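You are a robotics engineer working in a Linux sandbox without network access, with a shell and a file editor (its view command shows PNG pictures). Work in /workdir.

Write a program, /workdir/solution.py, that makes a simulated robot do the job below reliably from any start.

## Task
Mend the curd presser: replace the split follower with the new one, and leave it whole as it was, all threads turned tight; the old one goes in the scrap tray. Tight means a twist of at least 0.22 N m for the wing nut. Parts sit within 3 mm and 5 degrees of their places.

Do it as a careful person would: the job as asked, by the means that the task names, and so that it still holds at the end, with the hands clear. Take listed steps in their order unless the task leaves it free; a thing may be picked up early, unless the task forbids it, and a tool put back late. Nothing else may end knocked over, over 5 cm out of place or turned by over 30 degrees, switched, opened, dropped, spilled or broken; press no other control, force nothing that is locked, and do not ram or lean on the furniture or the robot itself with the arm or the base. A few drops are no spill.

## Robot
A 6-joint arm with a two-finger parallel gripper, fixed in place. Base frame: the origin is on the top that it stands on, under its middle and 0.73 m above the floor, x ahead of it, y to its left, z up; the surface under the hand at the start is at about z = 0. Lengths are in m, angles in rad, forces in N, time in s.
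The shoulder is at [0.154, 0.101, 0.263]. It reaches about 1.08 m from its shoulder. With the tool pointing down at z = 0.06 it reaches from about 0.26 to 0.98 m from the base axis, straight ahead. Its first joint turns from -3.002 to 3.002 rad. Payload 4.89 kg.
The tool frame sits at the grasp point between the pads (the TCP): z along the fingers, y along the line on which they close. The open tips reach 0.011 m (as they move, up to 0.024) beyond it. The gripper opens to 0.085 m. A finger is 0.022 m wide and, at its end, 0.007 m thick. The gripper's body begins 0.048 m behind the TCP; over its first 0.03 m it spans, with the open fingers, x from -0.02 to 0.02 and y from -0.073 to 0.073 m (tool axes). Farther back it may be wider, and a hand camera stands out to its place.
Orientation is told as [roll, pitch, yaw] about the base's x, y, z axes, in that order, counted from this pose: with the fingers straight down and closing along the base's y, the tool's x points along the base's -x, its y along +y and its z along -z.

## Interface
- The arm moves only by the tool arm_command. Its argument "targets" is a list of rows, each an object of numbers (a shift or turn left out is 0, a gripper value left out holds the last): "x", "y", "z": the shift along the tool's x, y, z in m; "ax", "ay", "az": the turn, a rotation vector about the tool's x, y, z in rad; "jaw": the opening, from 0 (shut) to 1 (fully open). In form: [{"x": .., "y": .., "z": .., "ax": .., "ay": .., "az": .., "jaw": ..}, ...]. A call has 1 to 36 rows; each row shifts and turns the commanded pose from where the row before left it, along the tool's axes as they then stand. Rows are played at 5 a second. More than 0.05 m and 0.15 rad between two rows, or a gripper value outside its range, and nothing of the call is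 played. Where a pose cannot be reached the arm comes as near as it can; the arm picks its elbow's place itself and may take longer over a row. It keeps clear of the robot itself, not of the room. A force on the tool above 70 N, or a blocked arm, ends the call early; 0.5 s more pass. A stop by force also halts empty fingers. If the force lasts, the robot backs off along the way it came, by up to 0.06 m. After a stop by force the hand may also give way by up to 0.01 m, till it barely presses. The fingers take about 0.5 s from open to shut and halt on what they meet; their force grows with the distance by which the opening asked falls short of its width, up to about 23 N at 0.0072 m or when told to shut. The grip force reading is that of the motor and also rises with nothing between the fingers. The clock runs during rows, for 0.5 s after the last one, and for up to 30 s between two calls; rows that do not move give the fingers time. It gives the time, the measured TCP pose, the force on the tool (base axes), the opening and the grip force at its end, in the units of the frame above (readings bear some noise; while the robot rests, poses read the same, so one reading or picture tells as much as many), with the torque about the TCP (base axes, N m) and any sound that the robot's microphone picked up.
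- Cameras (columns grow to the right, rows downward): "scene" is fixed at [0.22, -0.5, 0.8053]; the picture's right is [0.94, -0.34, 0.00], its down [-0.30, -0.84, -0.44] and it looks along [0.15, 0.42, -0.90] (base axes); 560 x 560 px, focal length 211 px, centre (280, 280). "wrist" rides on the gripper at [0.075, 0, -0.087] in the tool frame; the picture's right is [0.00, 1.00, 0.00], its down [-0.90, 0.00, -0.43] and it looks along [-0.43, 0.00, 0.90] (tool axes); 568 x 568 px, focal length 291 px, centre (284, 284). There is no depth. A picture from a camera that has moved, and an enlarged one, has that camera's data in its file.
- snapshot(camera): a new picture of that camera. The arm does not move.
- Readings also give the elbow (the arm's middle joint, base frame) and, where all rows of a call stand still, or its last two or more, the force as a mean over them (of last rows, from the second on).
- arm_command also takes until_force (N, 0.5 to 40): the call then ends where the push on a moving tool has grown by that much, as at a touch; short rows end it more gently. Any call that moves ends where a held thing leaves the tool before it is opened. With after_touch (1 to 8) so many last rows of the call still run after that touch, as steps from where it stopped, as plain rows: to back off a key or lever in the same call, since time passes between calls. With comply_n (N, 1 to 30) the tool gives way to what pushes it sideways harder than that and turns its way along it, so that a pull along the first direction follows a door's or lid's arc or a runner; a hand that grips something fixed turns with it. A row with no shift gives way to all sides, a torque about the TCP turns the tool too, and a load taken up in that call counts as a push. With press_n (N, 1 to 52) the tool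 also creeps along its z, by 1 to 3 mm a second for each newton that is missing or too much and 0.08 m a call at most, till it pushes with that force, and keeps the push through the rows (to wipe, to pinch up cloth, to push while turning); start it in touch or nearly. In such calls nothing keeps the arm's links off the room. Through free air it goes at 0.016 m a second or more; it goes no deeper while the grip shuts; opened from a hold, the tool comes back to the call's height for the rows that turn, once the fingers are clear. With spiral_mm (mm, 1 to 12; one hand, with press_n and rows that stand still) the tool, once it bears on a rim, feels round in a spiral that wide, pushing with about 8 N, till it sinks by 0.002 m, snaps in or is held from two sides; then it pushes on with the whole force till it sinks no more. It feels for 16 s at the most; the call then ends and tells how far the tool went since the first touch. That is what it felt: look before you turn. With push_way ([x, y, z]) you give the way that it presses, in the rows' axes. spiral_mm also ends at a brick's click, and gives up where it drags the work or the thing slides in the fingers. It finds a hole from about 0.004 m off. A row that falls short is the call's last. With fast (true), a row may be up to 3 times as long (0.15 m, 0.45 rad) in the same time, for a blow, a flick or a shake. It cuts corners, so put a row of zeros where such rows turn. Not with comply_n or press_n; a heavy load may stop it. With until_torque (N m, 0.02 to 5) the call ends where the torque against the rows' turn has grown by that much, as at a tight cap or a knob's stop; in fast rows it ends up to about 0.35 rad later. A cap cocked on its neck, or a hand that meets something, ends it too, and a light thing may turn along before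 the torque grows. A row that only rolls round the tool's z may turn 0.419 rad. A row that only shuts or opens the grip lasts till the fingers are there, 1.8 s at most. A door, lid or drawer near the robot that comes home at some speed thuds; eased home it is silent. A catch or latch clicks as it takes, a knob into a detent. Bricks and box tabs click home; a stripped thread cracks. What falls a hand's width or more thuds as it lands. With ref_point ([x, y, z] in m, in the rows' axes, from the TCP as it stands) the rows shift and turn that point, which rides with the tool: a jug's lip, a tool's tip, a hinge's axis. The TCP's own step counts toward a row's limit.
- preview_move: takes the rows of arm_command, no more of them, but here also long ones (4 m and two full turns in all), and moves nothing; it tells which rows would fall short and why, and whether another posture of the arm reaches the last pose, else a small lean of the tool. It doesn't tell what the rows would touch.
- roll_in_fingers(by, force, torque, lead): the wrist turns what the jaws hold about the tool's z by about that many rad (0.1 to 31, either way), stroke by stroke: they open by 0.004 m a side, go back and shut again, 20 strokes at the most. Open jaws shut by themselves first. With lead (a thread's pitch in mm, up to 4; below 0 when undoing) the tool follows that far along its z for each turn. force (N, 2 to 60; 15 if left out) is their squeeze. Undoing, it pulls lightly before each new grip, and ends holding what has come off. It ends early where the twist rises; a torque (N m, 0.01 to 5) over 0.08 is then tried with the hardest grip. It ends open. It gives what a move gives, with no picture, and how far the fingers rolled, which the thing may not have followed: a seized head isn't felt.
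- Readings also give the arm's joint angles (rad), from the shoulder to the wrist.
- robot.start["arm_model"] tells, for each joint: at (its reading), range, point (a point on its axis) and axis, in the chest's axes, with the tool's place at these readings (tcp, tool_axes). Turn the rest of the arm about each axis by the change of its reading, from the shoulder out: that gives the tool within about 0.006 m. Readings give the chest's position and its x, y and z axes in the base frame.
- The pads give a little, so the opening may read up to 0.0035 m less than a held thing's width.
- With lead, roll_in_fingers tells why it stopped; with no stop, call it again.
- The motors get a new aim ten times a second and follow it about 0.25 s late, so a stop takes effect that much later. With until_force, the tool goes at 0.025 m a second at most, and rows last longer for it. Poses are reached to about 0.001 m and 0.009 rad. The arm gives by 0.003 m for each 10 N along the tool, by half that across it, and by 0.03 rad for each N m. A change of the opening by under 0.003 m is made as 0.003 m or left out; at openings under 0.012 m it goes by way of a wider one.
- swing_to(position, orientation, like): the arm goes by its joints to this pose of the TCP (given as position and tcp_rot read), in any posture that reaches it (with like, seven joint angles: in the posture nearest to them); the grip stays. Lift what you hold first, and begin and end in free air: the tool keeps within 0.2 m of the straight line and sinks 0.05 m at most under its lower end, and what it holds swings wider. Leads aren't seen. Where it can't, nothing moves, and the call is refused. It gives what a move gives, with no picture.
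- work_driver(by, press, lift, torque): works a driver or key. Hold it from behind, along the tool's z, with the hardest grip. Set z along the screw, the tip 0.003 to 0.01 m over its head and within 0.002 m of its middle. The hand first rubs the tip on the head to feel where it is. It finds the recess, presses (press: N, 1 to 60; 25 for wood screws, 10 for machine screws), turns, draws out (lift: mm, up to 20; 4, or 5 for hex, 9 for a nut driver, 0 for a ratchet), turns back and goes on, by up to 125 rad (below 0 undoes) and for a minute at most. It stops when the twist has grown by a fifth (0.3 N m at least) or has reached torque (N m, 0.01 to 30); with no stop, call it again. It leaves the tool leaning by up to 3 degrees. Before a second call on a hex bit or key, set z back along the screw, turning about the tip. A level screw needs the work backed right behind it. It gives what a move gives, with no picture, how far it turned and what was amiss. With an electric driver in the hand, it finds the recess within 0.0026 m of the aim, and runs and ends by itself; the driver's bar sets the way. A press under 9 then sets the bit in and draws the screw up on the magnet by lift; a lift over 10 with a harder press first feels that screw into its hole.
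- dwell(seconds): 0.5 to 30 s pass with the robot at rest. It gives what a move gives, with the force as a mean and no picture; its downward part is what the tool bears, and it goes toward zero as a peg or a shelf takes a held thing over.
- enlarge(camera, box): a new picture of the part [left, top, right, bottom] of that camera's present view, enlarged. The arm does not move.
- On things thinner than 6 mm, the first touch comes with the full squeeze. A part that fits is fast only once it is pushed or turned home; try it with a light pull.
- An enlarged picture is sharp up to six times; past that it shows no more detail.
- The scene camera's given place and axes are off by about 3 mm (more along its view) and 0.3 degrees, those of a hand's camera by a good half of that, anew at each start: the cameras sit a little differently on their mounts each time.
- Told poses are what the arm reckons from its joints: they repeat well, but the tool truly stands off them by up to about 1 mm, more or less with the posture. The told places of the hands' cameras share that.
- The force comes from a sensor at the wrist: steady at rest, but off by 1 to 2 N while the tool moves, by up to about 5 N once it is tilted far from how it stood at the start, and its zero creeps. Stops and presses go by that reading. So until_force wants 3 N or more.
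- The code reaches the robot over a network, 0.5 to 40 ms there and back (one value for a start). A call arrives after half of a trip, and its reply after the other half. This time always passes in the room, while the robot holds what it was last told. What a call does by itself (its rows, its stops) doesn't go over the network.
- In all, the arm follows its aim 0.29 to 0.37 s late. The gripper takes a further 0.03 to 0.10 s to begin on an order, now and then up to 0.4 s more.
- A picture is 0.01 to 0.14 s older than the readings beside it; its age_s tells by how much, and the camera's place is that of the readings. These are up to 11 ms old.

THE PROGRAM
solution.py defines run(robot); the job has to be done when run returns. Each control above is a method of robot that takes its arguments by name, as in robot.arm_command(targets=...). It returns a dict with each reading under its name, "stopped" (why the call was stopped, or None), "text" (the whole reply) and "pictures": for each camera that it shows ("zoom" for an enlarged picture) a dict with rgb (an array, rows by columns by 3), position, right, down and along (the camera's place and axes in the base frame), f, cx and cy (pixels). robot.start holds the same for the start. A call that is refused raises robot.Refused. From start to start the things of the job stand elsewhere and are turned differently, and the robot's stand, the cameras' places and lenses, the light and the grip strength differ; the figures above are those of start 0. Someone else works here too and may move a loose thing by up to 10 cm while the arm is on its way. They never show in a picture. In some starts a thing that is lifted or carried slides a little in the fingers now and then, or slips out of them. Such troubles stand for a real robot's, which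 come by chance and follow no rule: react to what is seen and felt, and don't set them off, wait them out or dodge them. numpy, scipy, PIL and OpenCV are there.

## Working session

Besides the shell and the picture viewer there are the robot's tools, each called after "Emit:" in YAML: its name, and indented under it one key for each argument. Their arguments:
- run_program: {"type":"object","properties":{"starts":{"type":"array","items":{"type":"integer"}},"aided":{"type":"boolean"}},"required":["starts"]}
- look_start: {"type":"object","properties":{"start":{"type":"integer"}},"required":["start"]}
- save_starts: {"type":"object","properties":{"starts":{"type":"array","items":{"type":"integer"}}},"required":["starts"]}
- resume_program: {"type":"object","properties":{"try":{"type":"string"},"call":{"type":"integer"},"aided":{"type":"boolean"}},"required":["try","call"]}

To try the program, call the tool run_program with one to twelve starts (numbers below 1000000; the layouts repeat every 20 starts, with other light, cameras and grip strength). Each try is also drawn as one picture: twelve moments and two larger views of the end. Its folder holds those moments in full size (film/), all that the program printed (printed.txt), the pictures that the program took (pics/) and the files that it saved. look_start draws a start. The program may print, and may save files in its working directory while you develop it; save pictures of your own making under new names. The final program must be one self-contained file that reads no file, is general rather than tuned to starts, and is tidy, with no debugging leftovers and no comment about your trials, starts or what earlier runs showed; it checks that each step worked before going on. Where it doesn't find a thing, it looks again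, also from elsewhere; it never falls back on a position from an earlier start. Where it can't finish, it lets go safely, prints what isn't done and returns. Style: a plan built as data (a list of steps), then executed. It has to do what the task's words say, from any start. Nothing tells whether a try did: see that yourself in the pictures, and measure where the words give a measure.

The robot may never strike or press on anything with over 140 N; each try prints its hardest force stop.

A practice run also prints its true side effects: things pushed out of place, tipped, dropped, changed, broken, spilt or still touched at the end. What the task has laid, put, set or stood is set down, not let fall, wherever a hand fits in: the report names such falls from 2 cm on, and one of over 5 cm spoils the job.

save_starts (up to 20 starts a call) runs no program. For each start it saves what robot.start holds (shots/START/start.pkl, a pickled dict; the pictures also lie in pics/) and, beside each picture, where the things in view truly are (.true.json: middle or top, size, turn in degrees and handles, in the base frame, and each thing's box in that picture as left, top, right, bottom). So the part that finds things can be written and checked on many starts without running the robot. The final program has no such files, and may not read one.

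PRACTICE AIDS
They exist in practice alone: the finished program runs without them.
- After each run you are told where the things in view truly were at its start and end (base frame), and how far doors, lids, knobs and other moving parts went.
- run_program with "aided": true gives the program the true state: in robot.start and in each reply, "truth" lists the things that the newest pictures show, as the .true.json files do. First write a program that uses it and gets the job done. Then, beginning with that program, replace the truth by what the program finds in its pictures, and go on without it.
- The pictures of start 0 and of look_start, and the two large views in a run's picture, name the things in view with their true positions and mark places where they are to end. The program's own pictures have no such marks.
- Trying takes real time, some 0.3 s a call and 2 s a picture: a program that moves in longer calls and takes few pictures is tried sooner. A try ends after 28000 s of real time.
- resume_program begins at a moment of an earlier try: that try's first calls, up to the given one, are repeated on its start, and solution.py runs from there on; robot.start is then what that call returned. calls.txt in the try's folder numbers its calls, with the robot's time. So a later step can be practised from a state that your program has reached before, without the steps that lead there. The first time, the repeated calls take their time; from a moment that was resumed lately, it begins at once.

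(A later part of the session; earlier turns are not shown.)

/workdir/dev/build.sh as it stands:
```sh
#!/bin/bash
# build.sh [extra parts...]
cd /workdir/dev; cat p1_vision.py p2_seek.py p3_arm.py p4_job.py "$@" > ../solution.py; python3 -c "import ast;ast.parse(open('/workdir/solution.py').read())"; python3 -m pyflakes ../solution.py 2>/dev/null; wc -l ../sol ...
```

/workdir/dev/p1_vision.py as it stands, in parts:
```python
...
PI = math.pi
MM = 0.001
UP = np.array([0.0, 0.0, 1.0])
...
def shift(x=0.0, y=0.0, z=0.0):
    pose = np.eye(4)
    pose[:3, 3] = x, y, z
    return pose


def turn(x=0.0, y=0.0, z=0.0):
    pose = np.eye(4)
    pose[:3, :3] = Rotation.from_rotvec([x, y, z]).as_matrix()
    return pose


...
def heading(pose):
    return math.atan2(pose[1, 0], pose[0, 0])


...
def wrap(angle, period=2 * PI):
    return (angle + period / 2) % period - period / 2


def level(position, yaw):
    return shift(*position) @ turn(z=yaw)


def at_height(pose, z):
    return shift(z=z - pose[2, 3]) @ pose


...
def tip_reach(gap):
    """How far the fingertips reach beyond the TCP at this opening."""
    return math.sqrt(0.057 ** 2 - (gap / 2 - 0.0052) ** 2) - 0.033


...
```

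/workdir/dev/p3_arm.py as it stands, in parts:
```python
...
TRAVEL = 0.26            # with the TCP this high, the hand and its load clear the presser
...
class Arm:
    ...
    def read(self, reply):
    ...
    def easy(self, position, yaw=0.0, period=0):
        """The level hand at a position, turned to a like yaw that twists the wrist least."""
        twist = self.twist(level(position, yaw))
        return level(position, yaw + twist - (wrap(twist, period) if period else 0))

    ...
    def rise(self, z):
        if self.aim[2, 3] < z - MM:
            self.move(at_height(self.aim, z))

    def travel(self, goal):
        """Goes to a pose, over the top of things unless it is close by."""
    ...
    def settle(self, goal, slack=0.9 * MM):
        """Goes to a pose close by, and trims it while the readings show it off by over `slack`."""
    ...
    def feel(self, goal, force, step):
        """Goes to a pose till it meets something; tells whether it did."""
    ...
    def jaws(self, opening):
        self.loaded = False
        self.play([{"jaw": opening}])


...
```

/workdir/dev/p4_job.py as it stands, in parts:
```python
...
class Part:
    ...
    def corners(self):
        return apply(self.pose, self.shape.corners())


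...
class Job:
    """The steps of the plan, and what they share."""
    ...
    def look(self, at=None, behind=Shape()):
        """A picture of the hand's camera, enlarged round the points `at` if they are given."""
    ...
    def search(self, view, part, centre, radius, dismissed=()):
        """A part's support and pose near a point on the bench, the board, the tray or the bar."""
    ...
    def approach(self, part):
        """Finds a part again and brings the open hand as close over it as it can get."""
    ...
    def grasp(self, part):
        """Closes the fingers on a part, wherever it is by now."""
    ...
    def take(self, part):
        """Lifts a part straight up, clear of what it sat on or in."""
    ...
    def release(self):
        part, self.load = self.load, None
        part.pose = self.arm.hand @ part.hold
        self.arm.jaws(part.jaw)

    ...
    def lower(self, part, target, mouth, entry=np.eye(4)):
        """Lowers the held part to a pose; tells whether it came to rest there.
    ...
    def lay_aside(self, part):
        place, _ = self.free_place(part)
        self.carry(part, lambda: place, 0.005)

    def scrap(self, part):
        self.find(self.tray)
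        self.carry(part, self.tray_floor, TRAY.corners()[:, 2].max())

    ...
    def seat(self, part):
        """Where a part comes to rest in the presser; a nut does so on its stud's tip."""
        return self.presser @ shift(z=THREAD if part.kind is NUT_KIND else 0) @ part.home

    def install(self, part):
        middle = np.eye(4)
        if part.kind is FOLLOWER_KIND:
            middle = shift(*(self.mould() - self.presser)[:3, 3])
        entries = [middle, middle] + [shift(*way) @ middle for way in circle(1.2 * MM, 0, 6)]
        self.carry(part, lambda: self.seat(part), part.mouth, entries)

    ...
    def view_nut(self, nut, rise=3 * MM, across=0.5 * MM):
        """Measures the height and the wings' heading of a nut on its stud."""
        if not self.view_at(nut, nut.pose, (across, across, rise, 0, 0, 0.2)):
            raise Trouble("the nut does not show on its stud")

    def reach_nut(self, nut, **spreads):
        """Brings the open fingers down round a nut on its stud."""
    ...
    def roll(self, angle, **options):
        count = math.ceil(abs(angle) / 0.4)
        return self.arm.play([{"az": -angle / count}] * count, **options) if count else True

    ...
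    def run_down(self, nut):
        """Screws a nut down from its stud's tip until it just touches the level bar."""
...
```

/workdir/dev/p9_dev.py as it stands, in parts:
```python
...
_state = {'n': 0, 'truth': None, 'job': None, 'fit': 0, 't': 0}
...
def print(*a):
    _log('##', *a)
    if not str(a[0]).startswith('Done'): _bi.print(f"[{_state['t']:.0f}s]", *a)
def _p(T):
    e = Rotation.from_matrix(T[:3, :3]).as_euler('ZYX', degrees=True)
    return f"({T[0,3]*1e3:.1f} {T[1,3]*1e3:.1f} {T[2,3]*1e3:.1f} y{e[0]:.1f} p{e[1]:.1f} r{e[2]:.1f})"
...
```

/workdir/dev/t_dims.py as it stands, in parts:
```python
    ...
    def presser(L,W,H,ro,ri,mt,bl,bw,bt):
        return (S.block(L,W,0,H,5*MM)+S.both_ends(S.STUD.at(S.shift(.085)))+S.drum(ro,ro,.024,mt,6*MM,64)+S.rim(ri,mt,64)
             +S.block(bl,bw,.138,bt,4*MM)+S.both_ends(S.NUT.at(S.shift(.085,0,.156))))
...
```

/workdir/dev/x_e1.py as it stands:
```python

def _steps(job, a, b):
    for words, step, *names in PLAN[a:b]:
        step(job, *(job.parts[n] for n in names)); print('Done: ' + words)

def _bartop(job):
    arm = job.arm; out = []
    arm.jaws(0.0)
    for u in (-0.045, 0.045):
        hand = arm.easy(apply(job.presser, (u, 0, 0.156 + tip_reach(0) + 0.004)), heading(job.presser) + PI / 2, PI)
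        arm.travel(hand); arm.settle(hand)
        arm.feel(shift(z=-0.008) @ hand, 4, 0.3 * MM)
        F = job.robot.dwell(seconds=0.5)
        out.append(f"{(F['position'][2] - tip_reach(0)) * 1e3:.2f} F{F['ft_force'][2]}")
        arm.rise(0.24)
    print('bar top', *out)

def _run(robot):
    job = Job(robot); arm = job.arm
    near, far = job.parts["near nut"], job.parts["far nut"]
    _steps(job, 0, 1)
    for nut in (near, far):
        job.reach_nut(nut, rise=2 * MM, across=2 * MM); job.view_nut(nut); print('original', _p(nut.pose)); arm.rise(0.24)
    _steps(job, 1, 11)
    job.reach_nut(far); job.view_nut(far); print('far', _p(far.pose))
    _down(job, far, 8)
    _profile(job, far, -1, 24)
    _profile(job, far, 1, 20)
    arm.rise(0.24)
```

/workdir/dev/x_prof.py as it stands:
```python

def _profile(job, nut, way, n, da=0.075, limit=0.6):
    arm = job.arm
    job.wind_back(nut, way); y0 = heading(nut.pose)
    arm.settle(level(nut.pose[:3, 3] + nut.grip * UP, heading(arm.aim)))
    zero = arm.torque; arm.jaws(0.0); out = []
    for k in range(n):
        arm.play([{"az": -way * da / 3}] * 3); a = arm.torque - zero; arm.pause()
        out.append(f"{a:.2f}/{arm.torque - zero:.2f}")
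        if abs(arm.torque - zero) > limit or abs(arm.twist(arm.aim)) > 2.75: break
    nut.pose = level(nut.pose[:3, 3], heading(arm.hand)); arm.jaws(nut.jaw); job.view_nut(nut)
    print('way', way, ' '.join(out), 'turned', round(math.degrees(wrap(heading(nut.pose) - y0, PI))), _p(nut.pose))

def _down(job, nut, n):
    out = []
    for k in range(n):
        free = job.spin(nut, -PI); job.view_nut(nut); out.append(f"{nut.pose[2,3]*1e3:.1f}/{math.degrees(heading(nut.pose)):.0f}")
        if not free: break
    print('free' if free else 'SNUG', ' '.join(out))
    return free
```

Emit:
run_program:
  starts: [20,29]
  aided: true

```text
start 20: the program ran to its end; ended at 866 s after 641 calls; force stops 0; side effects: none; picture: runs/024_start20/film.png
truly, at the start (base frame, m): curd mould middle [0.3, -0.42, 0.062], turned -90.0 degrees; new follower middle [0.135, -0.546, 0.033], turned -158.0 degrees; cross bar middle [0.3, -0.42, 0.147], turned -90.0 degrees; wing nut middle [0.3, -0.335, 0.166], turned -90.0 degrees; wing nut middle [0.3, -0.505, 0.166], turned -90.0 degrees; split follower middle [0.3, -0.42, 0.105], turned -90.0 degrees; scrap top [0.405, -0.15, 0.004], turned -90.0 degrees; scrap tray middle [0.405, -0.15, 0.015], turned -90.0 degrees
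truly, at the end (base frame, m): curd mould middle [0.3, -0.42, 0.062], turned -90.0 degrees; new follower middle [0.3, -0.419, 0.105], turned -130.0 degrees; cross bar middle [0.3, -0.421, 0.147], turned -89.0 degrees; wing nut middle [0.13, -0.42, 0.011], turned 90.0 degrees; wing nut middle [0.3, -0.505, 0.165], turned 23.0 degrees; split follower middle [0.406, -0.15, 0.037], turned -90.0 degrees; scrap top [0.405, -0.15, 0.004], turned -90.0 degrees; leaflet middle [0.507, -0.759, 0.133], turned -91.0 degrees; scrap tray middle [0.405, -0.15, 0.015], turned -90.0 degrees
[41s] original (299.9 -334.8 155.9 y-89.9 p0.0 r0.0)
[53s] original (299.7 -504.9 155.8 y-90.0 p0.0 r0.0)
[714s] far (299.7 -505.1 156.3 y-171.8 p0.0 r0.0)
[747s] SNUG 155.8/9 155.2/9 153.7/-143
[811s] way -1 0.07/0.04 0.05/0.02 0.04/0.00 -0.01/-0.04 0.01/0.00 0.12/0.06 0.12/0.07 0.14/0.09 0.12/0.08 0.15/0.09 0.21/0.11 0.21/0.12 0.20/0.14 0.23/0.21 0.31/0.16 0.27/0.18 0.36/0.18 0.31/0.22 0.41/0.25 0.42/0.26 0.45/0.28 0.47/0.31 0.51/0.33 0.49/0.33 turned -71 (299.7 -505.1 154.0 y-33.8 p0.0 r0.0)
[864s] way 1 -0.09/-0.04 -0.05/-0.01 0.00/0.05 0.04/0.07 -0.06/-0.02 -0.18/-0.06 -0.21/-0.08 -0.25/-0.07 -0.31/-0.11 -0.30/-0.12 -0.28/-0.11 -0.25/-0.11 -0.26/-0.10 -0.28/-0.09 -0.20/-0.08 -0.24/-0.06 -0.20/-0.05 -0.14/-0.05 -0.12/-0.05 -0.14/-0.03 turned 57 (300.0 -505.1 154.3 y23.3 p0.0 r0.0)
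end at 866.0 calls 641

start 29: the program ran to its end; ended at 809 s after 613 calls; force stops 0; side effects: none; picture: runs/024_start29/film.png
truly, at the start (base frame, m): curd mould middle [0.25, -0.52, 0.062], turned -90.0 degrees; new follower middle [0.167, -0.843, 0.033], turned 116.0 degrees; cross bar middle [0.25, -0.52, 0.147], turned -90.0 degrees; wing nut middle [0.25, -0.435, 0.166], turned -90.0 degrees; wing nut middle [0.25, -0.605, 0.166], turned -90.0 degrees; split follower middle [0.25, -0.52, 0.105], turned -90.0 degrees; scrap top [0.355, -0.25, 0.004], turned -90.0 degrees; leaflet middle [0.554, -0.738, 0.133], turned -90.0 degrees
truly, at the end (base frame, m): curd mould middle [0.25, -0.52, 0.062], turned -90.0 degrees; new follower middle [0.249, -0.519, 0.105], turned 117.0 degrees; cross bar middle [0.25, -0.52, 0.147], turned -89.0 degrees; wing nut middle [0.08, -0.52, 0.011], turned 90.0 degrees; wing nut middle [0.25, -0.605, 0.165], turned -157.0 degrees; split follower middle [0.356, -0.249, 0.037], turned -90.0 degrees; leaflet middle [0.554, -0.738, 0.133], turned -90.0 degrees; scrap tray middle [0.355, -0.25, 0.015], turned -90.0 degrees
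[40s] original (249.6 -434.9 155.9 y-89.9 p0.0 r0.0)
[52s] original (249.9 -605.1 155.5 y-89.9 p0.0 r0.0)
[668s] far (249.8 -604.8 156.1 y-147.8 p0.0 r0.0)
[694s] SNUG 155.3/-148 154.6/-148 154.3/-143
[756s] way -1 0.13/0.08 0.10/0.07 0.11/0.07 0.07/0.03 0.02/-0.03 -0.05/-0.05 0.12/0.07 0.12/0.08 0.17/0.10 0.16/0.09 0.24/0.12 0.21/0.11 0.25/0.14 0.26/0.14 0.28/0.15 0.31/0.15 0.34/0.14 0.35/0.27 0.42/0.26 0.37/0.27 0.48/0.29 0.58/0.30 0.58/0.32 0.65/0.39 turned -71 (250.1 -605.3 153.9 y-34.2 p0.0 r0.0)
[808s] way 1 0.00/0.01 0.03/0.07 -0.01/0.05 0.05/0.12 -0.04/0.06 -0.13/-0.02 -0.26/-0.09 -0.27/-0.08 -0.30/-0.08 -0.31/-0.07 -0.36/-0.08 -0.29/-0.09 -0.29/-0.09 -0.24/-0.06 -0.23/-0.05 -0.20/-0.06 -0.17/-0.05 -0.13/-0.05 -0.15/-0.03 -0.13/-0.04 turned 58 (250.1 -604.8 154.2 y23.5 p0.0 r0.0)
end at 809.1 calls 613
```

```bash
cd /workdir/dev; python3 - <<'E'
s=open('x_e1.py').read()
s=s[:s.index('def _run')]
open('x_prof.py','a').write(s)
open('x_e2.py','w').write('''
def _run(robot):
    job = Job(robot); arm = job.arm
    near, far, bar = job.parts["near nut"], job.parts["far nut"], job.parts["cross bar"]
    _steps(job, 0, 4)
    x = job.presser[0, 3]
    if x > 0.275:
        print('bar lifted and put back; nut was on the bench'); job.lay_aside(far); job.install(bar)
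    elif x > 0.225:
        print('bar untouched; nut was on the bench'); job.lay_aside(far)
    else:
        print('bar untouched; nut only lifted')
    job.install(far); job.run_down(far)
    job.reach_nut(far); job.view_nut(far); print('far', _p(far.pose))
    _down(job, far, 8)
    _profile(job, far, -1, 24)
    _profile(job, far, 1, 20)
    arm.rise(0.24)
''')
E
./build.sh p9_dev.py x_prof.py x_e2.py
```

```text
1636 ../solution.py
```

Emit:
run_program:
  starts: [20,29,35]
  aided: true

```text
start 20: the program ran to its end; ended at 629 s after 440 calls; force stops 0; side effects: none; picture: runs/025_start20/film.png
truly, at the start (base frame, m): curd mould middle [0.3, -0.42, 0.062], turned -90.0 degrees; new follower middle [0.135, -0.546, 0.033], turned -158.0 degrees; cross bar middle [0.3, -0.42, 0.147], turned -90.0 degrees; wing nut middle [0.3, -0.335, 0.166], turned -90.0 degrees; wing nut middle [0.3, -0.505, 0.166], turned -90.0 degrees; split follower middle [0.3, -0.42, 0.105], turned -90.0 degrees; scrap top [0.405, -0.15, 0.004], turned -90.0 degrees; scrap tray middle [0.405, -0.15, 0.015], turned -90.0 degrees
truly, at the end (base frame, m): curd mould middle [0.3, -0.42, 0.062], turned -90.0 degrees; new follower middle [0.135, -0.546, 0.033], turned -158.0 degrees; cross bar middle [0.3, -0.419, 0.147], turned -90.0 degrees; wing nut middle [0.13, -0.42, 0.011], turned 90.0 degrees; wing nut middle [0.3, -0.505, 0.167], turned 149.0 degrees; split follower middle [0.3, -0.42, 0.105], turned -90.0 degrees; scrap top [0.405, -0.15, 0.004], turned -90.0 degrees; leaflet middle [0.507, -0.759, 0.133], turned -91.0 degrees; scrap tray middle [0.405, -0.15, 0.015], turned -90.0 degrees
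[326s] bar lifted and put back; nut was on the bench
[526s] far (299.9 -504.9 156.5 y-43.1 p0.0 r0.0)
[545s] SNUG 155.8/-43 155.5/-86
[574s] way -1 0.11/0.08 0.07/0.04 0.02/-0.01 -0.02/-0.03 0.05/0.03 0.23/0.23 0.30/0.30 0.32/0.31 0.78/0.73 turned -6 (299.9 -505.4 154.8 y-91.7 p0.0 r0.0)
[627s] way 1 -0.09/-0.07 -0.04/-0.01 0.00/0.03 0.07/0.09 -0.08/-0.06 -0.27/-0.22 -0.29/-0.23 -0.27/-0.20 -0.23/-0.20 -0.16/-0.16 -0.13/-0.12 -0.07/-0.06 -0.04/-0.04 -0.04/-0.04 -0.02/-0.02 -0.03/-0.03 -0.05/-0.04 -0.03/-0.03 -0.04/-0.04 -0.02/-0.02 turned 61 (299.8 -505.1 155.7 y-30.4 p0.0 r0.0)
end at 628.6 calls 440

start 29: the program ran to its end; ended at 565 s after 406 calls; force stops 0; side effects: none; picture: runs/025_start29/film.png
truly, at the start (base frame, m): curd mould middle [0.25, -0.52, 0.062], turned -90.0 degrees; new follower middle [0.167, -0.843, 0.033], turned 116.0 degrees; cross bar middle [0.25, -0.52, 0.147], turned -90.0 degrees; wing nut middle [0.25, -0.435, 0.166], turned -90.0 degrees; wing nut middle [0.25, -0.605, 0.166], turned -90.0 degrees; split follower middle [0.25, -0.52, 0.105], turned -90.0 degrees; scrap top [0.355, -0.25, 0.004], turned -90.0 degrees; leaflet middle [0.554, -0.738, 0.133], turned -90.0 degrees
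truly, at the end (base frame, m): curd mould middle [0.25, -0.52, 0.062], turned -90.0 degrees; new follower middle [0.167, -0.843, 0.033], turned 116.0 degrees; cross bar middle [0.25, -0.52, 0.147], turned -90.0 degrees; wing nut middle [0.08, -0.519, 0.011], turned 90.0 degrees; wing nut middle [0.25, -0.605, 0.167], turned 150.0 degrees; split follower middle [0.25, -0.52, 0.105], turned -90.0 degrees; leaflet middle [0.554, -0.738, 0.133], turned -90.0 degrees; scrap tray middle [0.355, -0.25, 0.015], turned -90.0 degrees
[295s] bar untouched; nut was on the bench
[471s] far (249.6 -604.8 156.0 y-169.9 p0.0 r0.0)
[479s] SNUG 155.9/-72
[512s] way -1 0.21/0.17 0.19/0.17 0.13/0.11 0.08/0.05 0.02/0.01 0.07/0.04 0.23/0.22 0.29/0.27 0.32/0.29 0.33/0.26 0.45/0.40 0.80/0.78 turned -20 (249.5 -605.2 155.2 y-91.8 p0.0 r0.0)
[564s] way 1 -0.14/-0.11 -0.06/-0.03 -0.02/0.01 0.03/0.06 -0.08/-0.06 -0.29/-0.26 -0.25/-0.21 -0.25/-0.17 -0.20/-0.17 -0.14/-0.12 -0.09/-0.08 -0.06/-0.06 -0.02/-0.02 -0.01/-0.01 -0.02/-0.02 -0.02/-0.02 -0.03/-0.03 -0.02/-0.02 -0.03/-0.03 -0.01/-0.01 turned 62 (250.3 -605.0 156.2 y-29.9 p0.0 r0.0)
end at 565.0 calls 406

start 35: the program ran to its end; ended at 507 s after 369 calls; force stops 0; side effects: none; picture: runs/025_start35/film.png
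truly, at the start (base frame, m): curd mould middle [0.2, -0.57, 0.062], turned -90.0 degrees; new follower middle [0.117, -0.785, 0.033], turned 59.0 degrees; cross bar middle [0.2, -0.57, 0.147], turned -90.0 degrees; wing nut middle [0.2, -0.485, 0.166], turned -90.0 degrees; wing nut middle [0.2, -0.655, 0.166], turned -90.0 degrees; split follower middle [0.2, -0.57, 0.105], turned -90.0 degrees; scrap top [0.305, -0.3, 0.004], turned -90.0 degrees; scrap tray middle [0.305, -0.3, 0.015], turned -90.0 degrees
truly, at the end (base frame, m): curd mould middle [0.2, -0.57, 0.062], turned -90.0 degrees; new follower middle [0.117, -0.785, 0.033], turned 59.0 degrees; cross bar middle [0.2, -0.57, 0.147], turned -90.0 degrees; wing nut middle [0.03, -0.57, 0.011], turned 90.0 degrees; wing nut middle [0.2, -0.655, 0.167], turned 149.0 degrees; split follower middle [0.2, -0.57, 0.105], turned -90.0 degrees; scrap top [0.305, -0.3, 0.004], turned -90.0 degrees; leaflet middle [0.486, -0.807, 0.133], turned -94.0 degrees; scrap tray middle [0.305, -0.3, 0.015], turned -90.0 degrees
[291s] bar untouched; nut only lifted
[413s] far (200.2 -655.0 156.2 y-4.5 p0.0 r0.0)
[419s] SNUG 155.7/-59
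[456s] way -1 0.03/0.02 0.06/0.07 0.12/0.10 0.17/0.14 0.13/0.11 0.08/0.05 0.01/0.00 -0.06/-0.10 0.05/0.03 0.21/0.18 0.25/0.22 0.26/0.27 0.29/0.29 0.39/0.30 0.65/0.65 turned -34 (200.0 -655.3 155.6 y-92.3 p0.0 r0.0)
[505s] way 1 -0.15/-0.11 -0.07/-0.06 -0.02/0.01 0.05/0.08 -0.07/-0.05 -0.30/-0.25 -0.30/-0.23 -0.26/-0.22 -0.20/-0.17 -0.17/-0.15 -0.12/-0.11 -0.07/-0.07 -0.04/-0.03 -0.04/-0.04 -0.03/-0.03 -0.04/-0.04 -0.04/-0.04 -0.04/-0.04 -0.04/-0.04 -0.03/-0.04 turned 61 (200.4 -655.2 155.9 y-30.9 p0.0 r0.0)
end at 506.8 calls 369
```

```bash
cd /workdir; ls runs/002_start1 runs/002_start1/pics | head -60; cat dev/t_leaf.py; ls *.png /tmp/*.png 2>/dev/null | head -30; grep -n "follower" runs/024_start20/log.txt | grep FIT | cut -c1-140
```

```text
runs/002_start1:
pics

runs/002_start1/pics:
000_scene.json
000_scene.png
000_wrist.json
000_wrist.png
from tools import *
S=load('p1_vision','p2_seek')
ims=[]
for st in range(20):
    d=pickle.load(open(f'/workdir/shots/{st}/start.pkl','rb'))
    tj=json.load(open(glob.glob(f'/workdir/shots/{st}/pics/*scene.true.json')[0]))
    T={t['name']:t for t in (tj if isinstance(tj,list) else tj['things'])}
    v=S.View(d['pictures']['scene'])
    P=truepose(S,T['cross bar']); P[2,3]=0
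    g=S.lattice((0.15,0.1),0.4,0.002); g[...,2]=0.266
    px=v.project(S.apply(P,g)); im=S.sample(v.rgb,px).astype('u1')
    def to(p): return (int((p[0]+0.25)/0.002),int((p[1]+0.3)/0.002))
    cv2.circle(im,to((0.085,0)),int(0.085/0.002),(0,255,0),1); cv2.circle(im,to((0.085,0)),2,(0,255,0),1)
    if 'new follower' in T:
        f=S.apply(S.inverse(P),T['new follower']['centre']); cv2.circle(im,to(f),int(0.085/0.002),(255,0,255),1)
    im=im[::-1].copy(); cv2.putText(im,str(st),(4,16),0,0.6,(255,255,0),2); ims.append(im)
sheet(ims,cols=5,size=380)
/tmp/m.png
/tmp/m1.png
/tmp/m_scene0.png
/tmp/m_scene1.png
/tmp/m_wrist0.png
/tmp/m_wrist1.png
22:   FIT4 follower search.sight.best_fit s0.86 of1 (135.0 -546.9 -0.0 y-1.7 p0.0 r0.0)  TRUE [135, -546] z0 y-158.0 t0
341:   FIT25 follower approach.view_at.best_fit s0.80 of1 (299.7 -419.7 72.0 y-81.9 p0.0 r0.0)  TRUE [300, -420] z72 y-90.0 t0
342:   FIT26 follower search.sight.best_fit s0.32 of6 (291.5 -387.6 73.2 y25.7 p0.0 r121.0)  TRUE [300, -420] z72 y-90.0 t0
359:   FIT28 follower lower.check_hold.best_fit s0.91 of1 (404.7 -149.9 44.1 y-89.7 p-1.0 r-0.3) inhand(-0.1 -0.2 -55.9 y0.0 p-0.9 r-0.4) TR
369:   FIT29 follower carry.view_at.best_fit s0.87 of1 (406.0 -150.0 4.0 y100.9 p0.0 r0.0)  TRUE [406, -150] z4 y-90.0 t0
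382:   FIT31 follower search.sight.best_fit s0.97 of1 (134.6 -546.1 0.0 y-8.3 p0.0 r0.0)  TRUE [135, -546] z0 y-158.0 t0
385:   FIT32 follower find.view_at.best_fit s0.88 of1 (135.0 -545.8 0.0 y-9.6 p0.0 r0.0)  TRUE [135, -546] z0 y-158.0 t0
391:   FIT33 follower approach.view_at.best_fit s0.99 of1 (135.4 -545.6 0.0 y-8.0 p0.0 r0.0)  TRUE [135, -546] z0 y-158.0 t0
406:   FIT34 follower lower.check_hold.best_fit s0.93 of1 (299.4 -419.0 114.6 y-89.8 p-1.9 r-0.1) inhand(-0.1 -0.2 -55.7 y0.0 p-1.8 r-0.2) T
415:   FIT35 follower carry.view_at.best_fit s0.84 of1 (299.9 -419.9 72.0 y-73.8 p0.0 r0.0)  TRUE [300, -420] z72 y-130.0 t0
```

```bash
cd /workdir/dev; cat > x_e3.py <<'E'

def _run(robot):
    job = Job(robot); arm = job.arm
    def save(n, rgb): cv2.imwrite(f'my_{n}.png', np.asarray(rgb).astype('u1')[..., ::-1])
    for k, box in enumerate(([315, 300, 515, 500], [320, 300, 430, 410], [345, 385, 475, 515])):
        save(f'leaf{k}', robot.enlarge(camera='scene', box=box)['pictures']['zoom']['rgb'])
    _steps(job, 0, 1)
    new, old = job.parts['new follower'], job.parts['split follower']
    for k, yaw in enumerate((0, PI / 2, -PI / 2)):
        arm.travel(arm.easy(new.pose[:3, 3] + 0.13 * UP) @ turn(z=yaw) @ shift(-0.02))
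        save(f'new{k}', job.look(new.corners()).rgb)
    for k, yaw in enumerate((PI / 2, -PI / 2)):
        arm.travel(job.presser @ shift(z=0.23) @ turn(z=yaw) @ shift(-0.06))
        save(f'old{k}', job.look(old.corners()).rgb)
    arm.rise(0.36)
E
./build.sh p9_dev.py x_prof.py x_e3.py
```

```text
1633 ../solution.py
```

Emit:
run_program:
  starts: [2]
  aided: true

```text
start 2: the program ran to its end; ended at 68 s after 50 calls; force stops 0; side effects: none; picture: runs/026_start2/film.png
truly, at the start (base frame, m): curd mould middle [0.2, -0.57, 0.062], turned -90.0 degrees; new follower middle [0.178, -0.83, 0.033], turned 125.0 degrees; cross bar middle [0.2, -0.57, 0.147], turned -90.0 degrees; wing nut middle [0.2, -0.485, 0.166], turned -90.0 degrees; wing nut middle [0.2, -0.655, 0.166], turned -90.0 degrees; split follower middle [0.2, -0.57, 0.105], turned -90.0 degrees; scrap top [0.305, -0.3, 0.004], turned -90.0 degrees; scrap tray middle [0.305, -0.3, 0.015], turned -90.0 degrees
truly, at the end (base frame, m): curd mould middle [0.2, -0.57, 0.062], turned -90.0 degrees; new follower middle [0.178, -0.83, 0.033], turned 125.0 degrees; cross bar middle [0.2, -0.57, 0.147], turned -90.0 degrees; wing nut middle [0.2, -0.485, 0.166], turned -90.0 degrees; wing nut middle [0.2, -0.655, 0.166], turned -90.0 degrees; split follower middle [0.2, -0.57, 0.105], turned -90.0 degrees; scrap top [0.305, -0.3, 0.004], turned -90.0 degrees; scrap tray middle [0.305, -0.3, 0.015], turned -90.0 degrees
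end at 68.2 calls 50
```

```bash
cd /workdir/runs/026_start2; python3 - <<'E'
import cv2,numpy as np
L=[cv2.resize(cv2.imread(f'my_leaf{k}.png'),(700,700),interpolation=cv2.INTER_CUBIC) for k in (1,2)]
L=[cv2.rotate(x,cv2.ROTATE_90_COUNTERCLOCKWISE) for x in L]
cv2.imwrite('/tmp/m.png',np.hstack(L))
L=[cv2.resize(cv2.imread(f'my_{k}.png'),(480,480)) for k in ('new0','new1','new2','old0','old1','leaf0')]
cv2.imwrite('/tmp/m1.png',np.vstack([np.hstack(L[:3]),np.hstack(L[3:])]))
E
```

```text
(no output)
```

View /tmp/m.png

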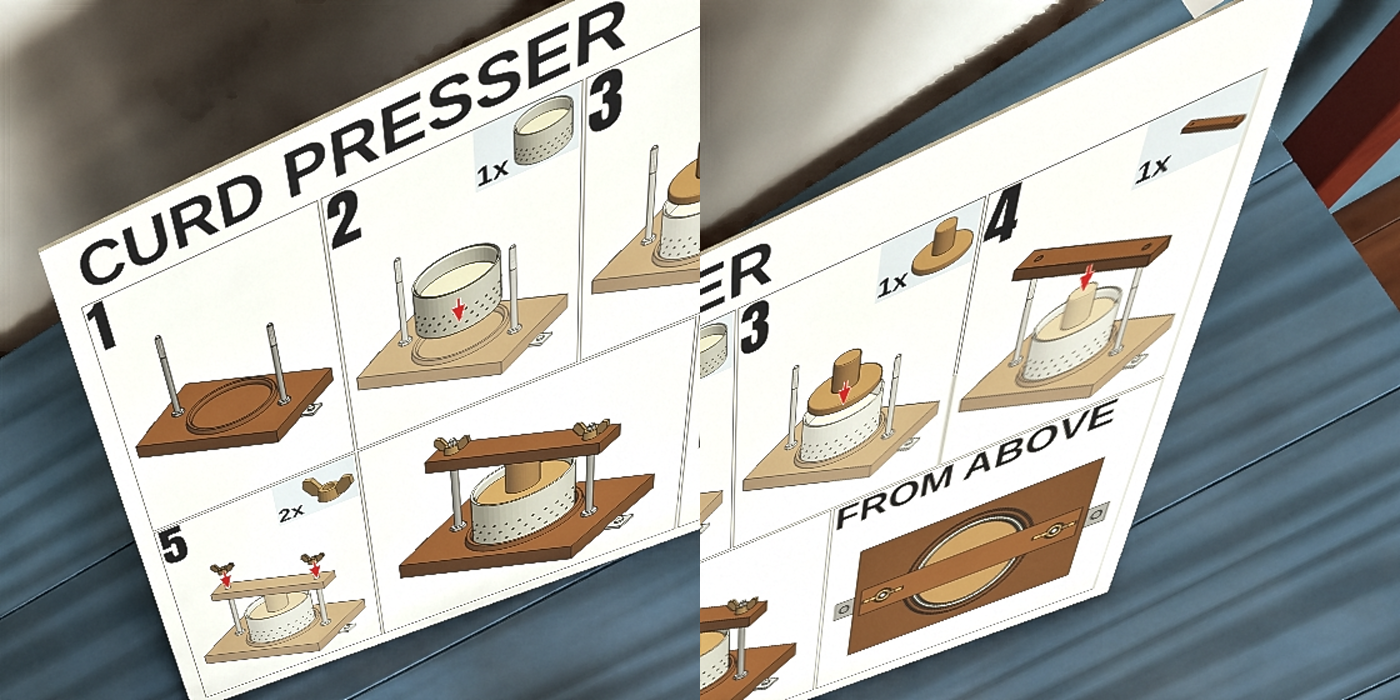

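View /tmp/m1.png

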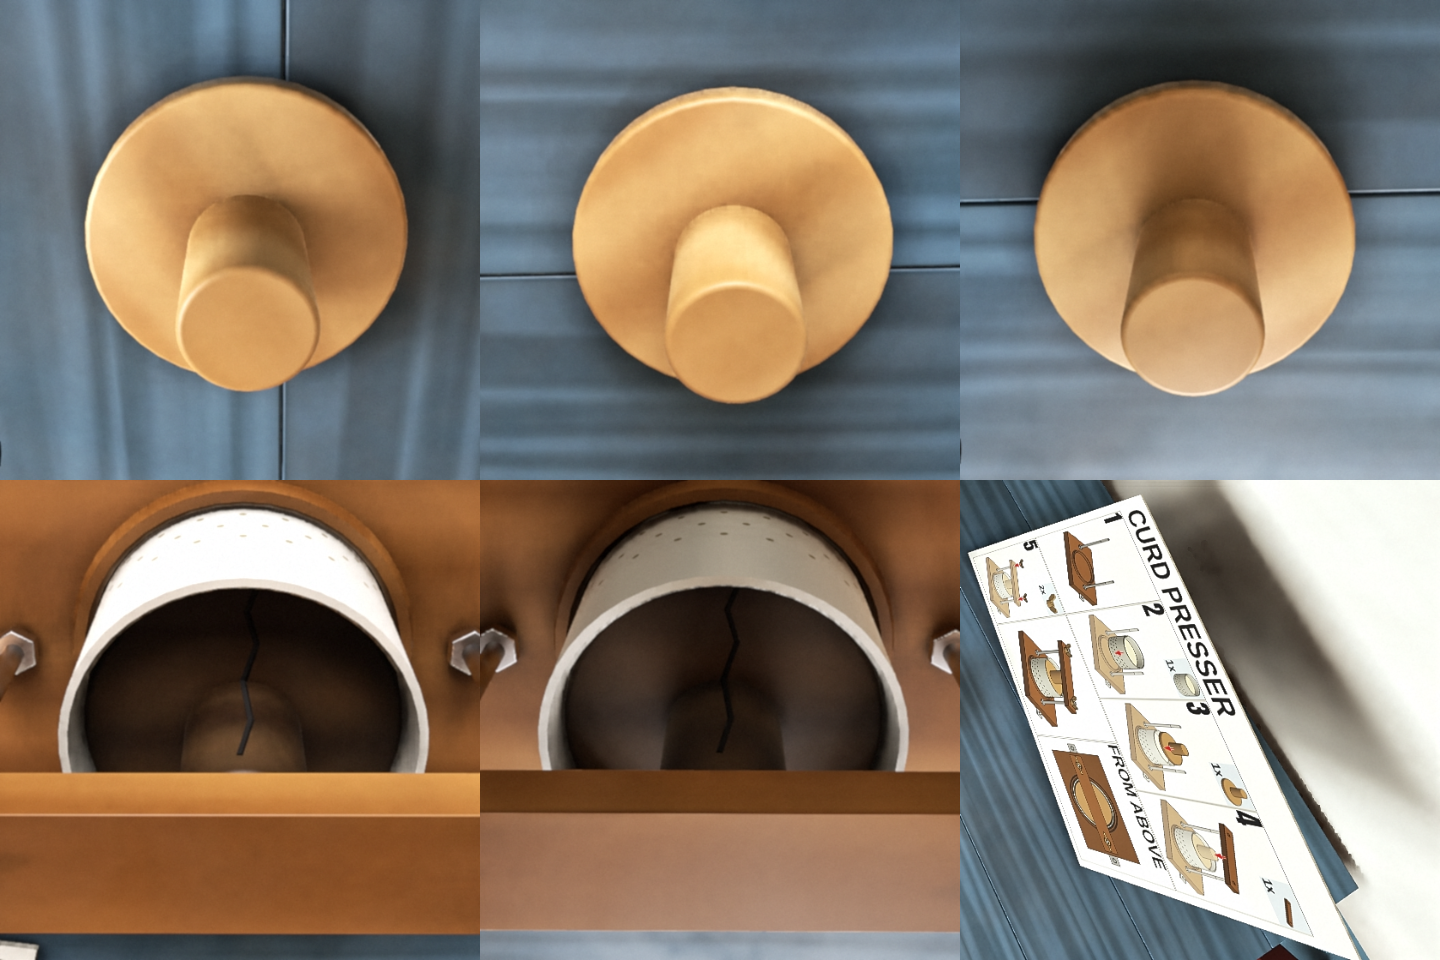

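```bash
cd /workdir/runs; cat > ../dev/turns.py <<'E'
import sys,re,glob
for d in sys.argv[1:]:
    L=open(f'/workdir/runs/{d}/log.txt').read().split('\n'); print('==',d)
    idx=[k for k,l in enumerate(L) if 'FIT' in l and ' nut ' in l and 'lower.check_hold' in l and float(re.search(r'\(\S+ \S+ (\S+)',l).group(1))>150]
    for n,i in enumerate(idx):
        tot=0; j=None; out=[]
        for l in L[i:]:
            m=re.search(r' j7 (\S+)',l)
            if m:
                j7=float(m.group(1)); g=float(re.search(r' g(\S+)',l).group(1))
                if j is not None and g<25 and re.search(r'roll|wring|_profile| n3 ',l): tot+=(j7-j)*57.3
                j=j7
                if 'lower.feel' in l or 'carry.lower.feel' in l: out.append('feel z'+l.split(' p ')[1].split()[2]+' '+re.search(r'F\[.*?\]',l).group(0))
            if 'FIT' in l and ' nut ' in l:
                m=re.search(r'\((\S+) (\S+) (\S+) y(\S+)',l)
                if float(m.group(3))<100: break
                out.append(f'{tot:.0f}:{m.group(3)}/{m.group(4)}')
            if len(out)>14: break
        print('  ',' '.join(out))
E
python3 ../dev/turns.py 024_start20 024_start29 025_start20 025_start29 025_start35 019_start20 019_start35
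```

```text
== 024_start20
   0:189.6/-89.9 feel z189.4 F[-0.5, 0.0, 0.4] feel z189.4 F[-0.1, -0.1, -0.2] 0:163.0/-89.9 0:163.2/-89.7 2062:156.1/-171.9 2062:156.0/-172.1 2062:156.3/-171.8 2242:155.8/8.6 2421:155.2/8.6 2596:153.7/-143.1 2694:154.0/-33.8 2613:154.3/23.3
== 024_start29
   0:189.2/-90.2 feel z189.7 F[-0.1, 0.3, 1.0] feel z189.7 F[-0.1, -0.2, 1.1] 0:162.7/-89.6 0:163.1/-89.6 2038:155.9/-148.0 2038:156.1/-148.0 2038:156.1/-147.8 2218:155.3/-148.0 2398:154.6/-148.0 2574:154.3/-143.5 2672:153.9/-34.2 2592:154.2/23.5
== 025_start20
   0:188.7/-90.4 feel z190.2 F[-0.3, -0.5, 1.0] feel z190.2 F[-0.3, -0.6, 0.5] 0:163.2/-89.9 0:162.7/-89.8 1934:156.4/-43.3 1934:156.3/-43.1 1934:156.5/-43.1 2114:155.8/-42.5 2180:155.5/-86.2 2217:154.8/-91.7 2133:155.7/-30.4
== 025_start29
   0:188.9/-90.3 feel z195.6 F[0.3, -0.1, 0.2] feel z195.7 F[0.4, 0.0, -0.1] 0:189.0/-89.8 feel z189.6 F[-0.2, 0.1, 1.5] feel z189.6 F[0.3, 0.2, 1.1] 0:163.2/-89.9 0:163.2/-90.0 2060:156.0/-170.1 2060:156.1/-169.7 2060:156.0/-169.9 2143:155.9/-72.0 2193:155.2/-91.8 2109:156.2/-29.9
   0:189.0/-89.8 feel z189.6 F[-0.2, 0.1, 1.5] feel z189.6 F[0.3, 0.2, 1.1] 0:163.2/-89.9 0:163.2/-90.0 2060:156.0/-170.1 2060:156.1/-169.7 2060:156.0/-169.9 2143:155.9/-72.0 2193:155.2/-91.8 2109:156.2/-29.9
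== 025_start35
   0:189.3/-90.0 feel z189.0 F[-0.2, -0.7, 0.0] feel z189.0 F[-0.4, -0.5, 0.3] 0:163.2/-90.2 0:163.2/-90.2 2075:155.9/-4.3 2075:156.2/-4.6 2075:156.2/-4.5 2149:155.7/-58.7 2211:155.6/-92.3 2125:155.9/-30.9
== 019_start20Traceback (most recent call last):
  File "/workdir/runs/../dev/turns.py", line 10, in <module>
    j7=float(m.group(1)); g=float(re.search(r' g(\S+)',l).group(1))
                            ~~~~~^^^^^^^^^^^^^^^^^^^^^^^^^^^^^^^^^^
ValueError: could not convert string to float: 'rasp.approach.jaws'
```

```bash
cd /workdir/dev; sed -i "s/r' g(\\\\S+)'/r' g([0-9.]+)'/" turns.py; cat > x_e4.py <<'E'

def _place_turned(job, part, angle):
    arm = job.arm
    job.take(part)
    arm.rise(TRAVEL)
    target = job.over(part, job.seat(part), 0) @ turn(z=angle)
    over = job.over
    job.over = lambda p, pose, h: target
    ok = job.lower(part, job.seat(part), part.mouth)
    job.over = over
    job.release(); arm.rise(TRAVEL); part.pose = job.seat(part); job.look()
    print('placed', ok, [(t['name'], t['centre'], t['yaw']) for t in _state['truth'] if 'follower' in t['name']])

def _run(robot):
    job = Job(robot); arm = job.arm
    far, bar, old, new = (job.parts[k] for k in ("far nut", "cross bar", "split follower", "new follower"))
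    _steps(job, 0, 6)
    x, y = job.presser[:2, 3]
    if x > 0.275 and y > -0.47:
        print('old follower lifted and put back'); job.install(old)
    elif x > 0.275:
        print('old follower put back turned'); _place_turned(job, old, 0.7)
    elif x > 0.225:
        print('new follower at the old yaw'); job.scrap(old); job.approach(new); job.look()
        yaw = math.radians([t['yaw'] for t in _state['truth'] if t['name'] == 'new follower'][0])
        job.grasp(new); arm.jaws(new.jaw); arm.rise(0.1)
        want = wrap(heading(job.presser) - yaw)
        hand = level(new.pose[:3, 3] + new.grip * UP, heading(job.over(new, job.seat(new), 0)) - want / 2)
        job.grasp = lambda p: (arm.travel(at_height(hand, 0.1)), arm.settle(hand), arm.jaws(0.0), setattr(job, 'load', new), setattr(arm, 'loaded', True))
        _place_turned(job, new, want / 2); del job.grasp
    else:
        print('new follower pressed'); job.scrap(old); job.install(new)
        arm.jaws(0.0); hand = job.over(new, new.pose, 0.066 + tip_reach(0) + 0.005); arm.travel(hand)
        arm.feel(shift(z=-0.02) @ hand, 30, MM); arm.rise(TRAVEL)
    job.install(bar)
    job.install(far); job.run_down(far)
    job.reach_nut(far); print('far', _p(far.pose))
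    _down(job, far, 8)
    _profile(job, far, -1, 16)
    arm.rise(0.24)
E
./build.sh p9_dev.py x_prof.py x_e4.py
```

```text
1658 ../solution.py
```

Emit:
run_program:
  starts: [20,38,29,35]
  aided: true

```text
start 20: the program ran to its end; ended at 661 s after 466 calls; force stops 0; side effects: none; picture: runs/027_start20/film.png
truly, at the start (base frame, m): curd mould middle [0.3, -0.42, 0.062], turned -90.0 degrees; new follower middle [0.135, -0.546, 0.033], turned -158.0 degrees; cross bar middle [0.3, -0.42, 0.147], turned -90.0 degrees; wing nut middle [0.3, -0.335, 0.166], turned -90.0 degrees; wing nut middle [0.3, -0.505, 0.166], turned -90.0 degrees; split follower middle [0.3, -0.42, 0.105], turned -90.0 degrees; scrap top [0.405, -0.15, 0.004], turned -90.0 degrees; scrap tray middle [0.405, -0.15, 0.015], turned -90.0 degrees
truly, at the end (base frame, m): curd mould middle [0.3, -0.42, 0.062], turned -90.0 degrees; new follower middle [0.135, -0.546, 0.033], turned -158.0 degrees; cross bar middle [0.3, -0.421, 0.147], turned -89.0 degrees; wing nut middle [0.13, -0.42, 0.011], turned 90.0 degrees; wing nut middle [0.3, -0.505, 0.166], turned 90.0 degrees; split follower middle [0.299, -0.421, 0.105], turned -90.0 degrees; scrap top [0.405, -0.15, 0.004], turned -90.0 degrees; leaflet middle [0.507, -0.759, 0.133], turned -91.0 degrees; scrap tray middle [0.405, -0.15, 0.015], turned -90.0 degrees
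[400s] old follower lifted and put back
[610s] far (299.9 -505.0 156.5 y-45.7 p0.0 r0.0)
[630s] SNUG 155.6/-46 155.5/-80
[660s] way -1 0.11/0.07 0.07/0.03 0.02/0.01 -0.01/-0.02 0.06/0.04 0.24/0.21 0.28/0.24 0.30/0.29 0.32/0.29 0.70/0.65 turned -10 (299.7 -505.1 155.0 y-90.4 p0.0 r0.0)
end at 660.9 calls 466

start 38: the program ran to its end; ended at 666 s after 487 calls; force stops 0; side effects: none; picture: runs/027_start38/film.png
truly, at the start (base frame, m): curd mould middle [0.3, -0.52, 0.062], turned -90.0 degrees; new follower middle [0.161, -0.732, 0.033], turned 147.0 degrees; cross bar middle [0.3, -0.52, 0.147], turned -90.0 degrees; wing nut middle [0.3, -0.435, 0.166], turned -90.0 degrees; wing nut middle [0.3, -0.605, 0.166], turned -90.0 degrees; split follower middle [0.3, -0.52, 0.105], turned -90.0 degrees; scrap top [0.405, -0.25, 0.004], turned -90.0 degrees; scrap tray middle [0.405, -0.25, 0.015], turned -90.0 degrees
truly, at the end (base frame, m): curd mould middle [0.3, -0.52, 0.062], turned -90.0 degrees; new follower middle [0.161, -0.732, 0.033], turned 147.0 degrees; cross bar middle [0.3, -0.52, 0.147], turned -89.0 degrees; wing nut middle [0.13, -0.519, 0.011], turned 90.0 degrees; wing nut middle [0.3, -0.605, 0.166], turned -90.0 degrees; split follower middle [0.301, -0.521, 0.105], turned -50.0 degrees; scrap top [0.405, -0.25, 0.004], turned -90.0 degrees; leaflet middle [0.501, -0.89, 0.133], turned -91.0 degrees; scrap tray middle [0.405, -0.25, 0.015], turned -90.0 degrees
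[379s] old follower put back turned
[413s] placed True [('new follower', [0.161, -0.732, 0.033], 147.0), ('split follower', [0.301, -0.521, 0.105], -50.0)]
[614s] far (300.1 -605.2 155.7 y-169.3 p0.0 r0.0)
[622s] SNUG 155.2/-54
[665s] way -1 0.05/0.05 0.09/0.07 0.12/0.12 0.18/0.18 0.18/0.15 0.14/0.11 0.08/0.05 0.02/0.01 -0.05/-0.08 0.11/0.09 0.22/0.23 0.26/0.24 0.27/0.29 0.34/0.30 0.46/0.42 0.88/0.88 turned -36 (299.4 -605.3 155.0 y-90.6 p0.0 r0.0)
end at 666.1 calls 487

start 29: the program crashed; ended at 471 s after 344 calls; force stops 0; side effects: none; picture: runs/027_start29/film.png
truly, at the start (base frame, m): curd mould middle [0.25, -0.52, 0.062], turned -90.0 degrees; new follower middle [0.167, -0.843, 0.033], turned 116.0 degrees; cross bar middle [0.25, -0.52, 0.147], turned -90.0 degrees; wing nut middle [0.25, -0.435, 0.166], turned -90.0 degrees; wing nut middle [0.25, -0.605, 0.166], turned -90.0 degrees; split follower middle [0.25, -0.52, 0.105], turned -90.0 degrees; scrap top [0.355, -0.25, 0.004], turned -90.0 degrees; leaflet middle [0.554, -0.738, 0.133], turned -90.0 degrees
truly, at the end (base frame, m): curd mould middle [0.25, -0.52, 0.062], turned -90.0 degrees; new follower middle [0.165, -0.839, 0.033], turned 119.0 degrees; cross bar middle [0.05, -0.8, 0.009], turned -90.0 degrees; wing nut middle [0.08, -0.62, 0.011], turned 90.0 degrees; split follower middle [0.356, -0.249, 0.037], turned -90.0 degrees; scrap top [0.355, -0.25, 0.004], turned -90.0 degrees; leaflet middle [0.554, -0.738, 0.133], turned -90.0 degrees
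[315s]   it slipped from the fingers
[387s] new follower at the old yaw
Traceback (most recent call last):
  File "solution.py", line 1568, in run
    _run(_Robot(robot))
    ~~~~^^^^^^^^^^^^^^^
  File "solution.py", line 1648, in _run
    _place_turned(job, new, want / 2); del job.grasp
    ~~~~~~~~~~~~~^^^^^^^^^^^^^^^^^^^^
  File "solution.py", line 1623, in _place_turned
    arm.rise(TRAVEL)
    ~~~~~~~~^^^^^^^^
  File "solution.py", line 741, in rise
    self.move(at_height(self.aim, z))
    ~~~~~~~~~^^^^^^^^^^^^^^^^^^^^^^^^
  File "solution.py", line 735, in move
    if not self.play(self.rows(self.aim, goal, 0.025 if self.loaded else 0.04)):
           ~~~~~~~~~^^^^^^^^^^^^^^^^^^^^^^^^^^^^^^^^^^^^^^^^^^^^^^^^^^^^^^^^^^^
  File "solution.py", line 720, in play
    self.read(reply)
    ~~~~~~~~~^^^^^^^
  File "solution.py", line 658, in read
    raise Slipped()
<run_path>.Slipped

start 35: the program ran to its end; ended at 712 s after 547 calls; force stops 0; side effects: none; picture: runs/027_start35/film.png
truly, at the start (base frame, m): curd mould middle [0.2, -0.57, 0.062], turned -90.0 degrees; new follower middle [0.117, -0.785, 0.033], turned 59.0 degrees; cross bar middle [0.2, -0.57, 0.147], turned -90.0 degrees; wing nut middle [0.2, -0.485, 0.166], turned -90.0 degrees; wing nut middle [0.2, -0.655, 0.166], turned -90.0 degrees; split follower middle [0.2, -0.57, 0.105], turned -90.0 degrees; scrap top [0.305, -0.3, 0.004], turned -90.0 degrees; scrap tray middle [0.305, -0.3, 0.015], turned -90.0 degrees
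truly, at the end (base frame, m): curd mould middle [0.2, -0.57, 0.062], turned -90.0 degrees; new follower middle [0.199, -0.57, 0.105], turned 19.0 degrees; cross bar middle [0.2, -0.57, 0.148], turned -89.0 degrees; wing nut middle [0.031, -0.57, 0.011], turned 90.0 degrees; wing nut middle [0.2, -0.655, 0.163], turned 131.0 degrees; split follower middle [0.305, -0.299, 0.037], turned -90.0 degrees; scrap top [0.305, -0.3, 0.004], turned -90.0 degrees; leaflet middle [0.486, -0.807, 0.133], turned -94.0 degrees; scrap tray middle [0.305, -0.3, 0.015], turned -90.0 degrees
[363s] new follower pressed
[628s] far (200.0 -654.8 156.1 y-145.4 p0.0 r0.0)
[687s] SNUG 155.2/-146 154.9/-146 154.1/-146 153.9/-146 153.1/-147 152.4/-146 151.9/-49
[710s] way -1 0.14/0.11 0.07/0.07 0.01/-0.03 -0.04/-0.02 0.06/0.04 0.33/0.31 0.49/0.47 1.17/1.15 turned -1 (200.2 -655.6 151.6 y-49.6 p0.0 r0.0)
end at 711.6 calls 547
```

```bash
cd /workdir/dev; cat > x_e5.py <<'E'

def _truth(job, name):
    job.look()
    return [t for t in _state['truth'] if t['name'] == name][0]

def _turn_to(job, part, name, want):
    arm = job.arm
    for k in range(5):
        job.approach(part)
        d = wrap(want - math.radians(_truth(job, name)['yaw']))
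        if abs(d) < 0.02: break
        job.grasp(part); arm.loaded = False
        job.roll(float(np.clip(d, -2.0, 2.0))); job.release(); arm.rise(0.17)

def _run(robot):
    job = Job(robot); arm = job.arm
    far, bar, old, new = (job.parts[k] for k in ("far nut", "cross bar", "split follower", "new follower"))
    _steps(job, 0, 6)
    x, y = job.presser[:2, 3]
    if x > 0.275 and y > -0.47:
        print('old follower to the tray and back'); job.scrap(old); job.install(old)
    else:
        print('new follower at the old yaw'); job.scrap(old); job.install(new)
        _turn_to(job, new, 'new follower', heading(job.presser)); job.install(new)
        print(_truth(job, 'new follower'))
    job.install(bar)
    job.install(far); job.run_down(far)
    job.reach_nut(far); print('far', _p(far.pose))
    _down(job, far, 9)
    _profile(job, far, -1, 16)
    arm.rise(0.24)
E
./build.sh p9_dev.py x_prof.py x_e5.py
```

```text
1649 ../solution.py
```

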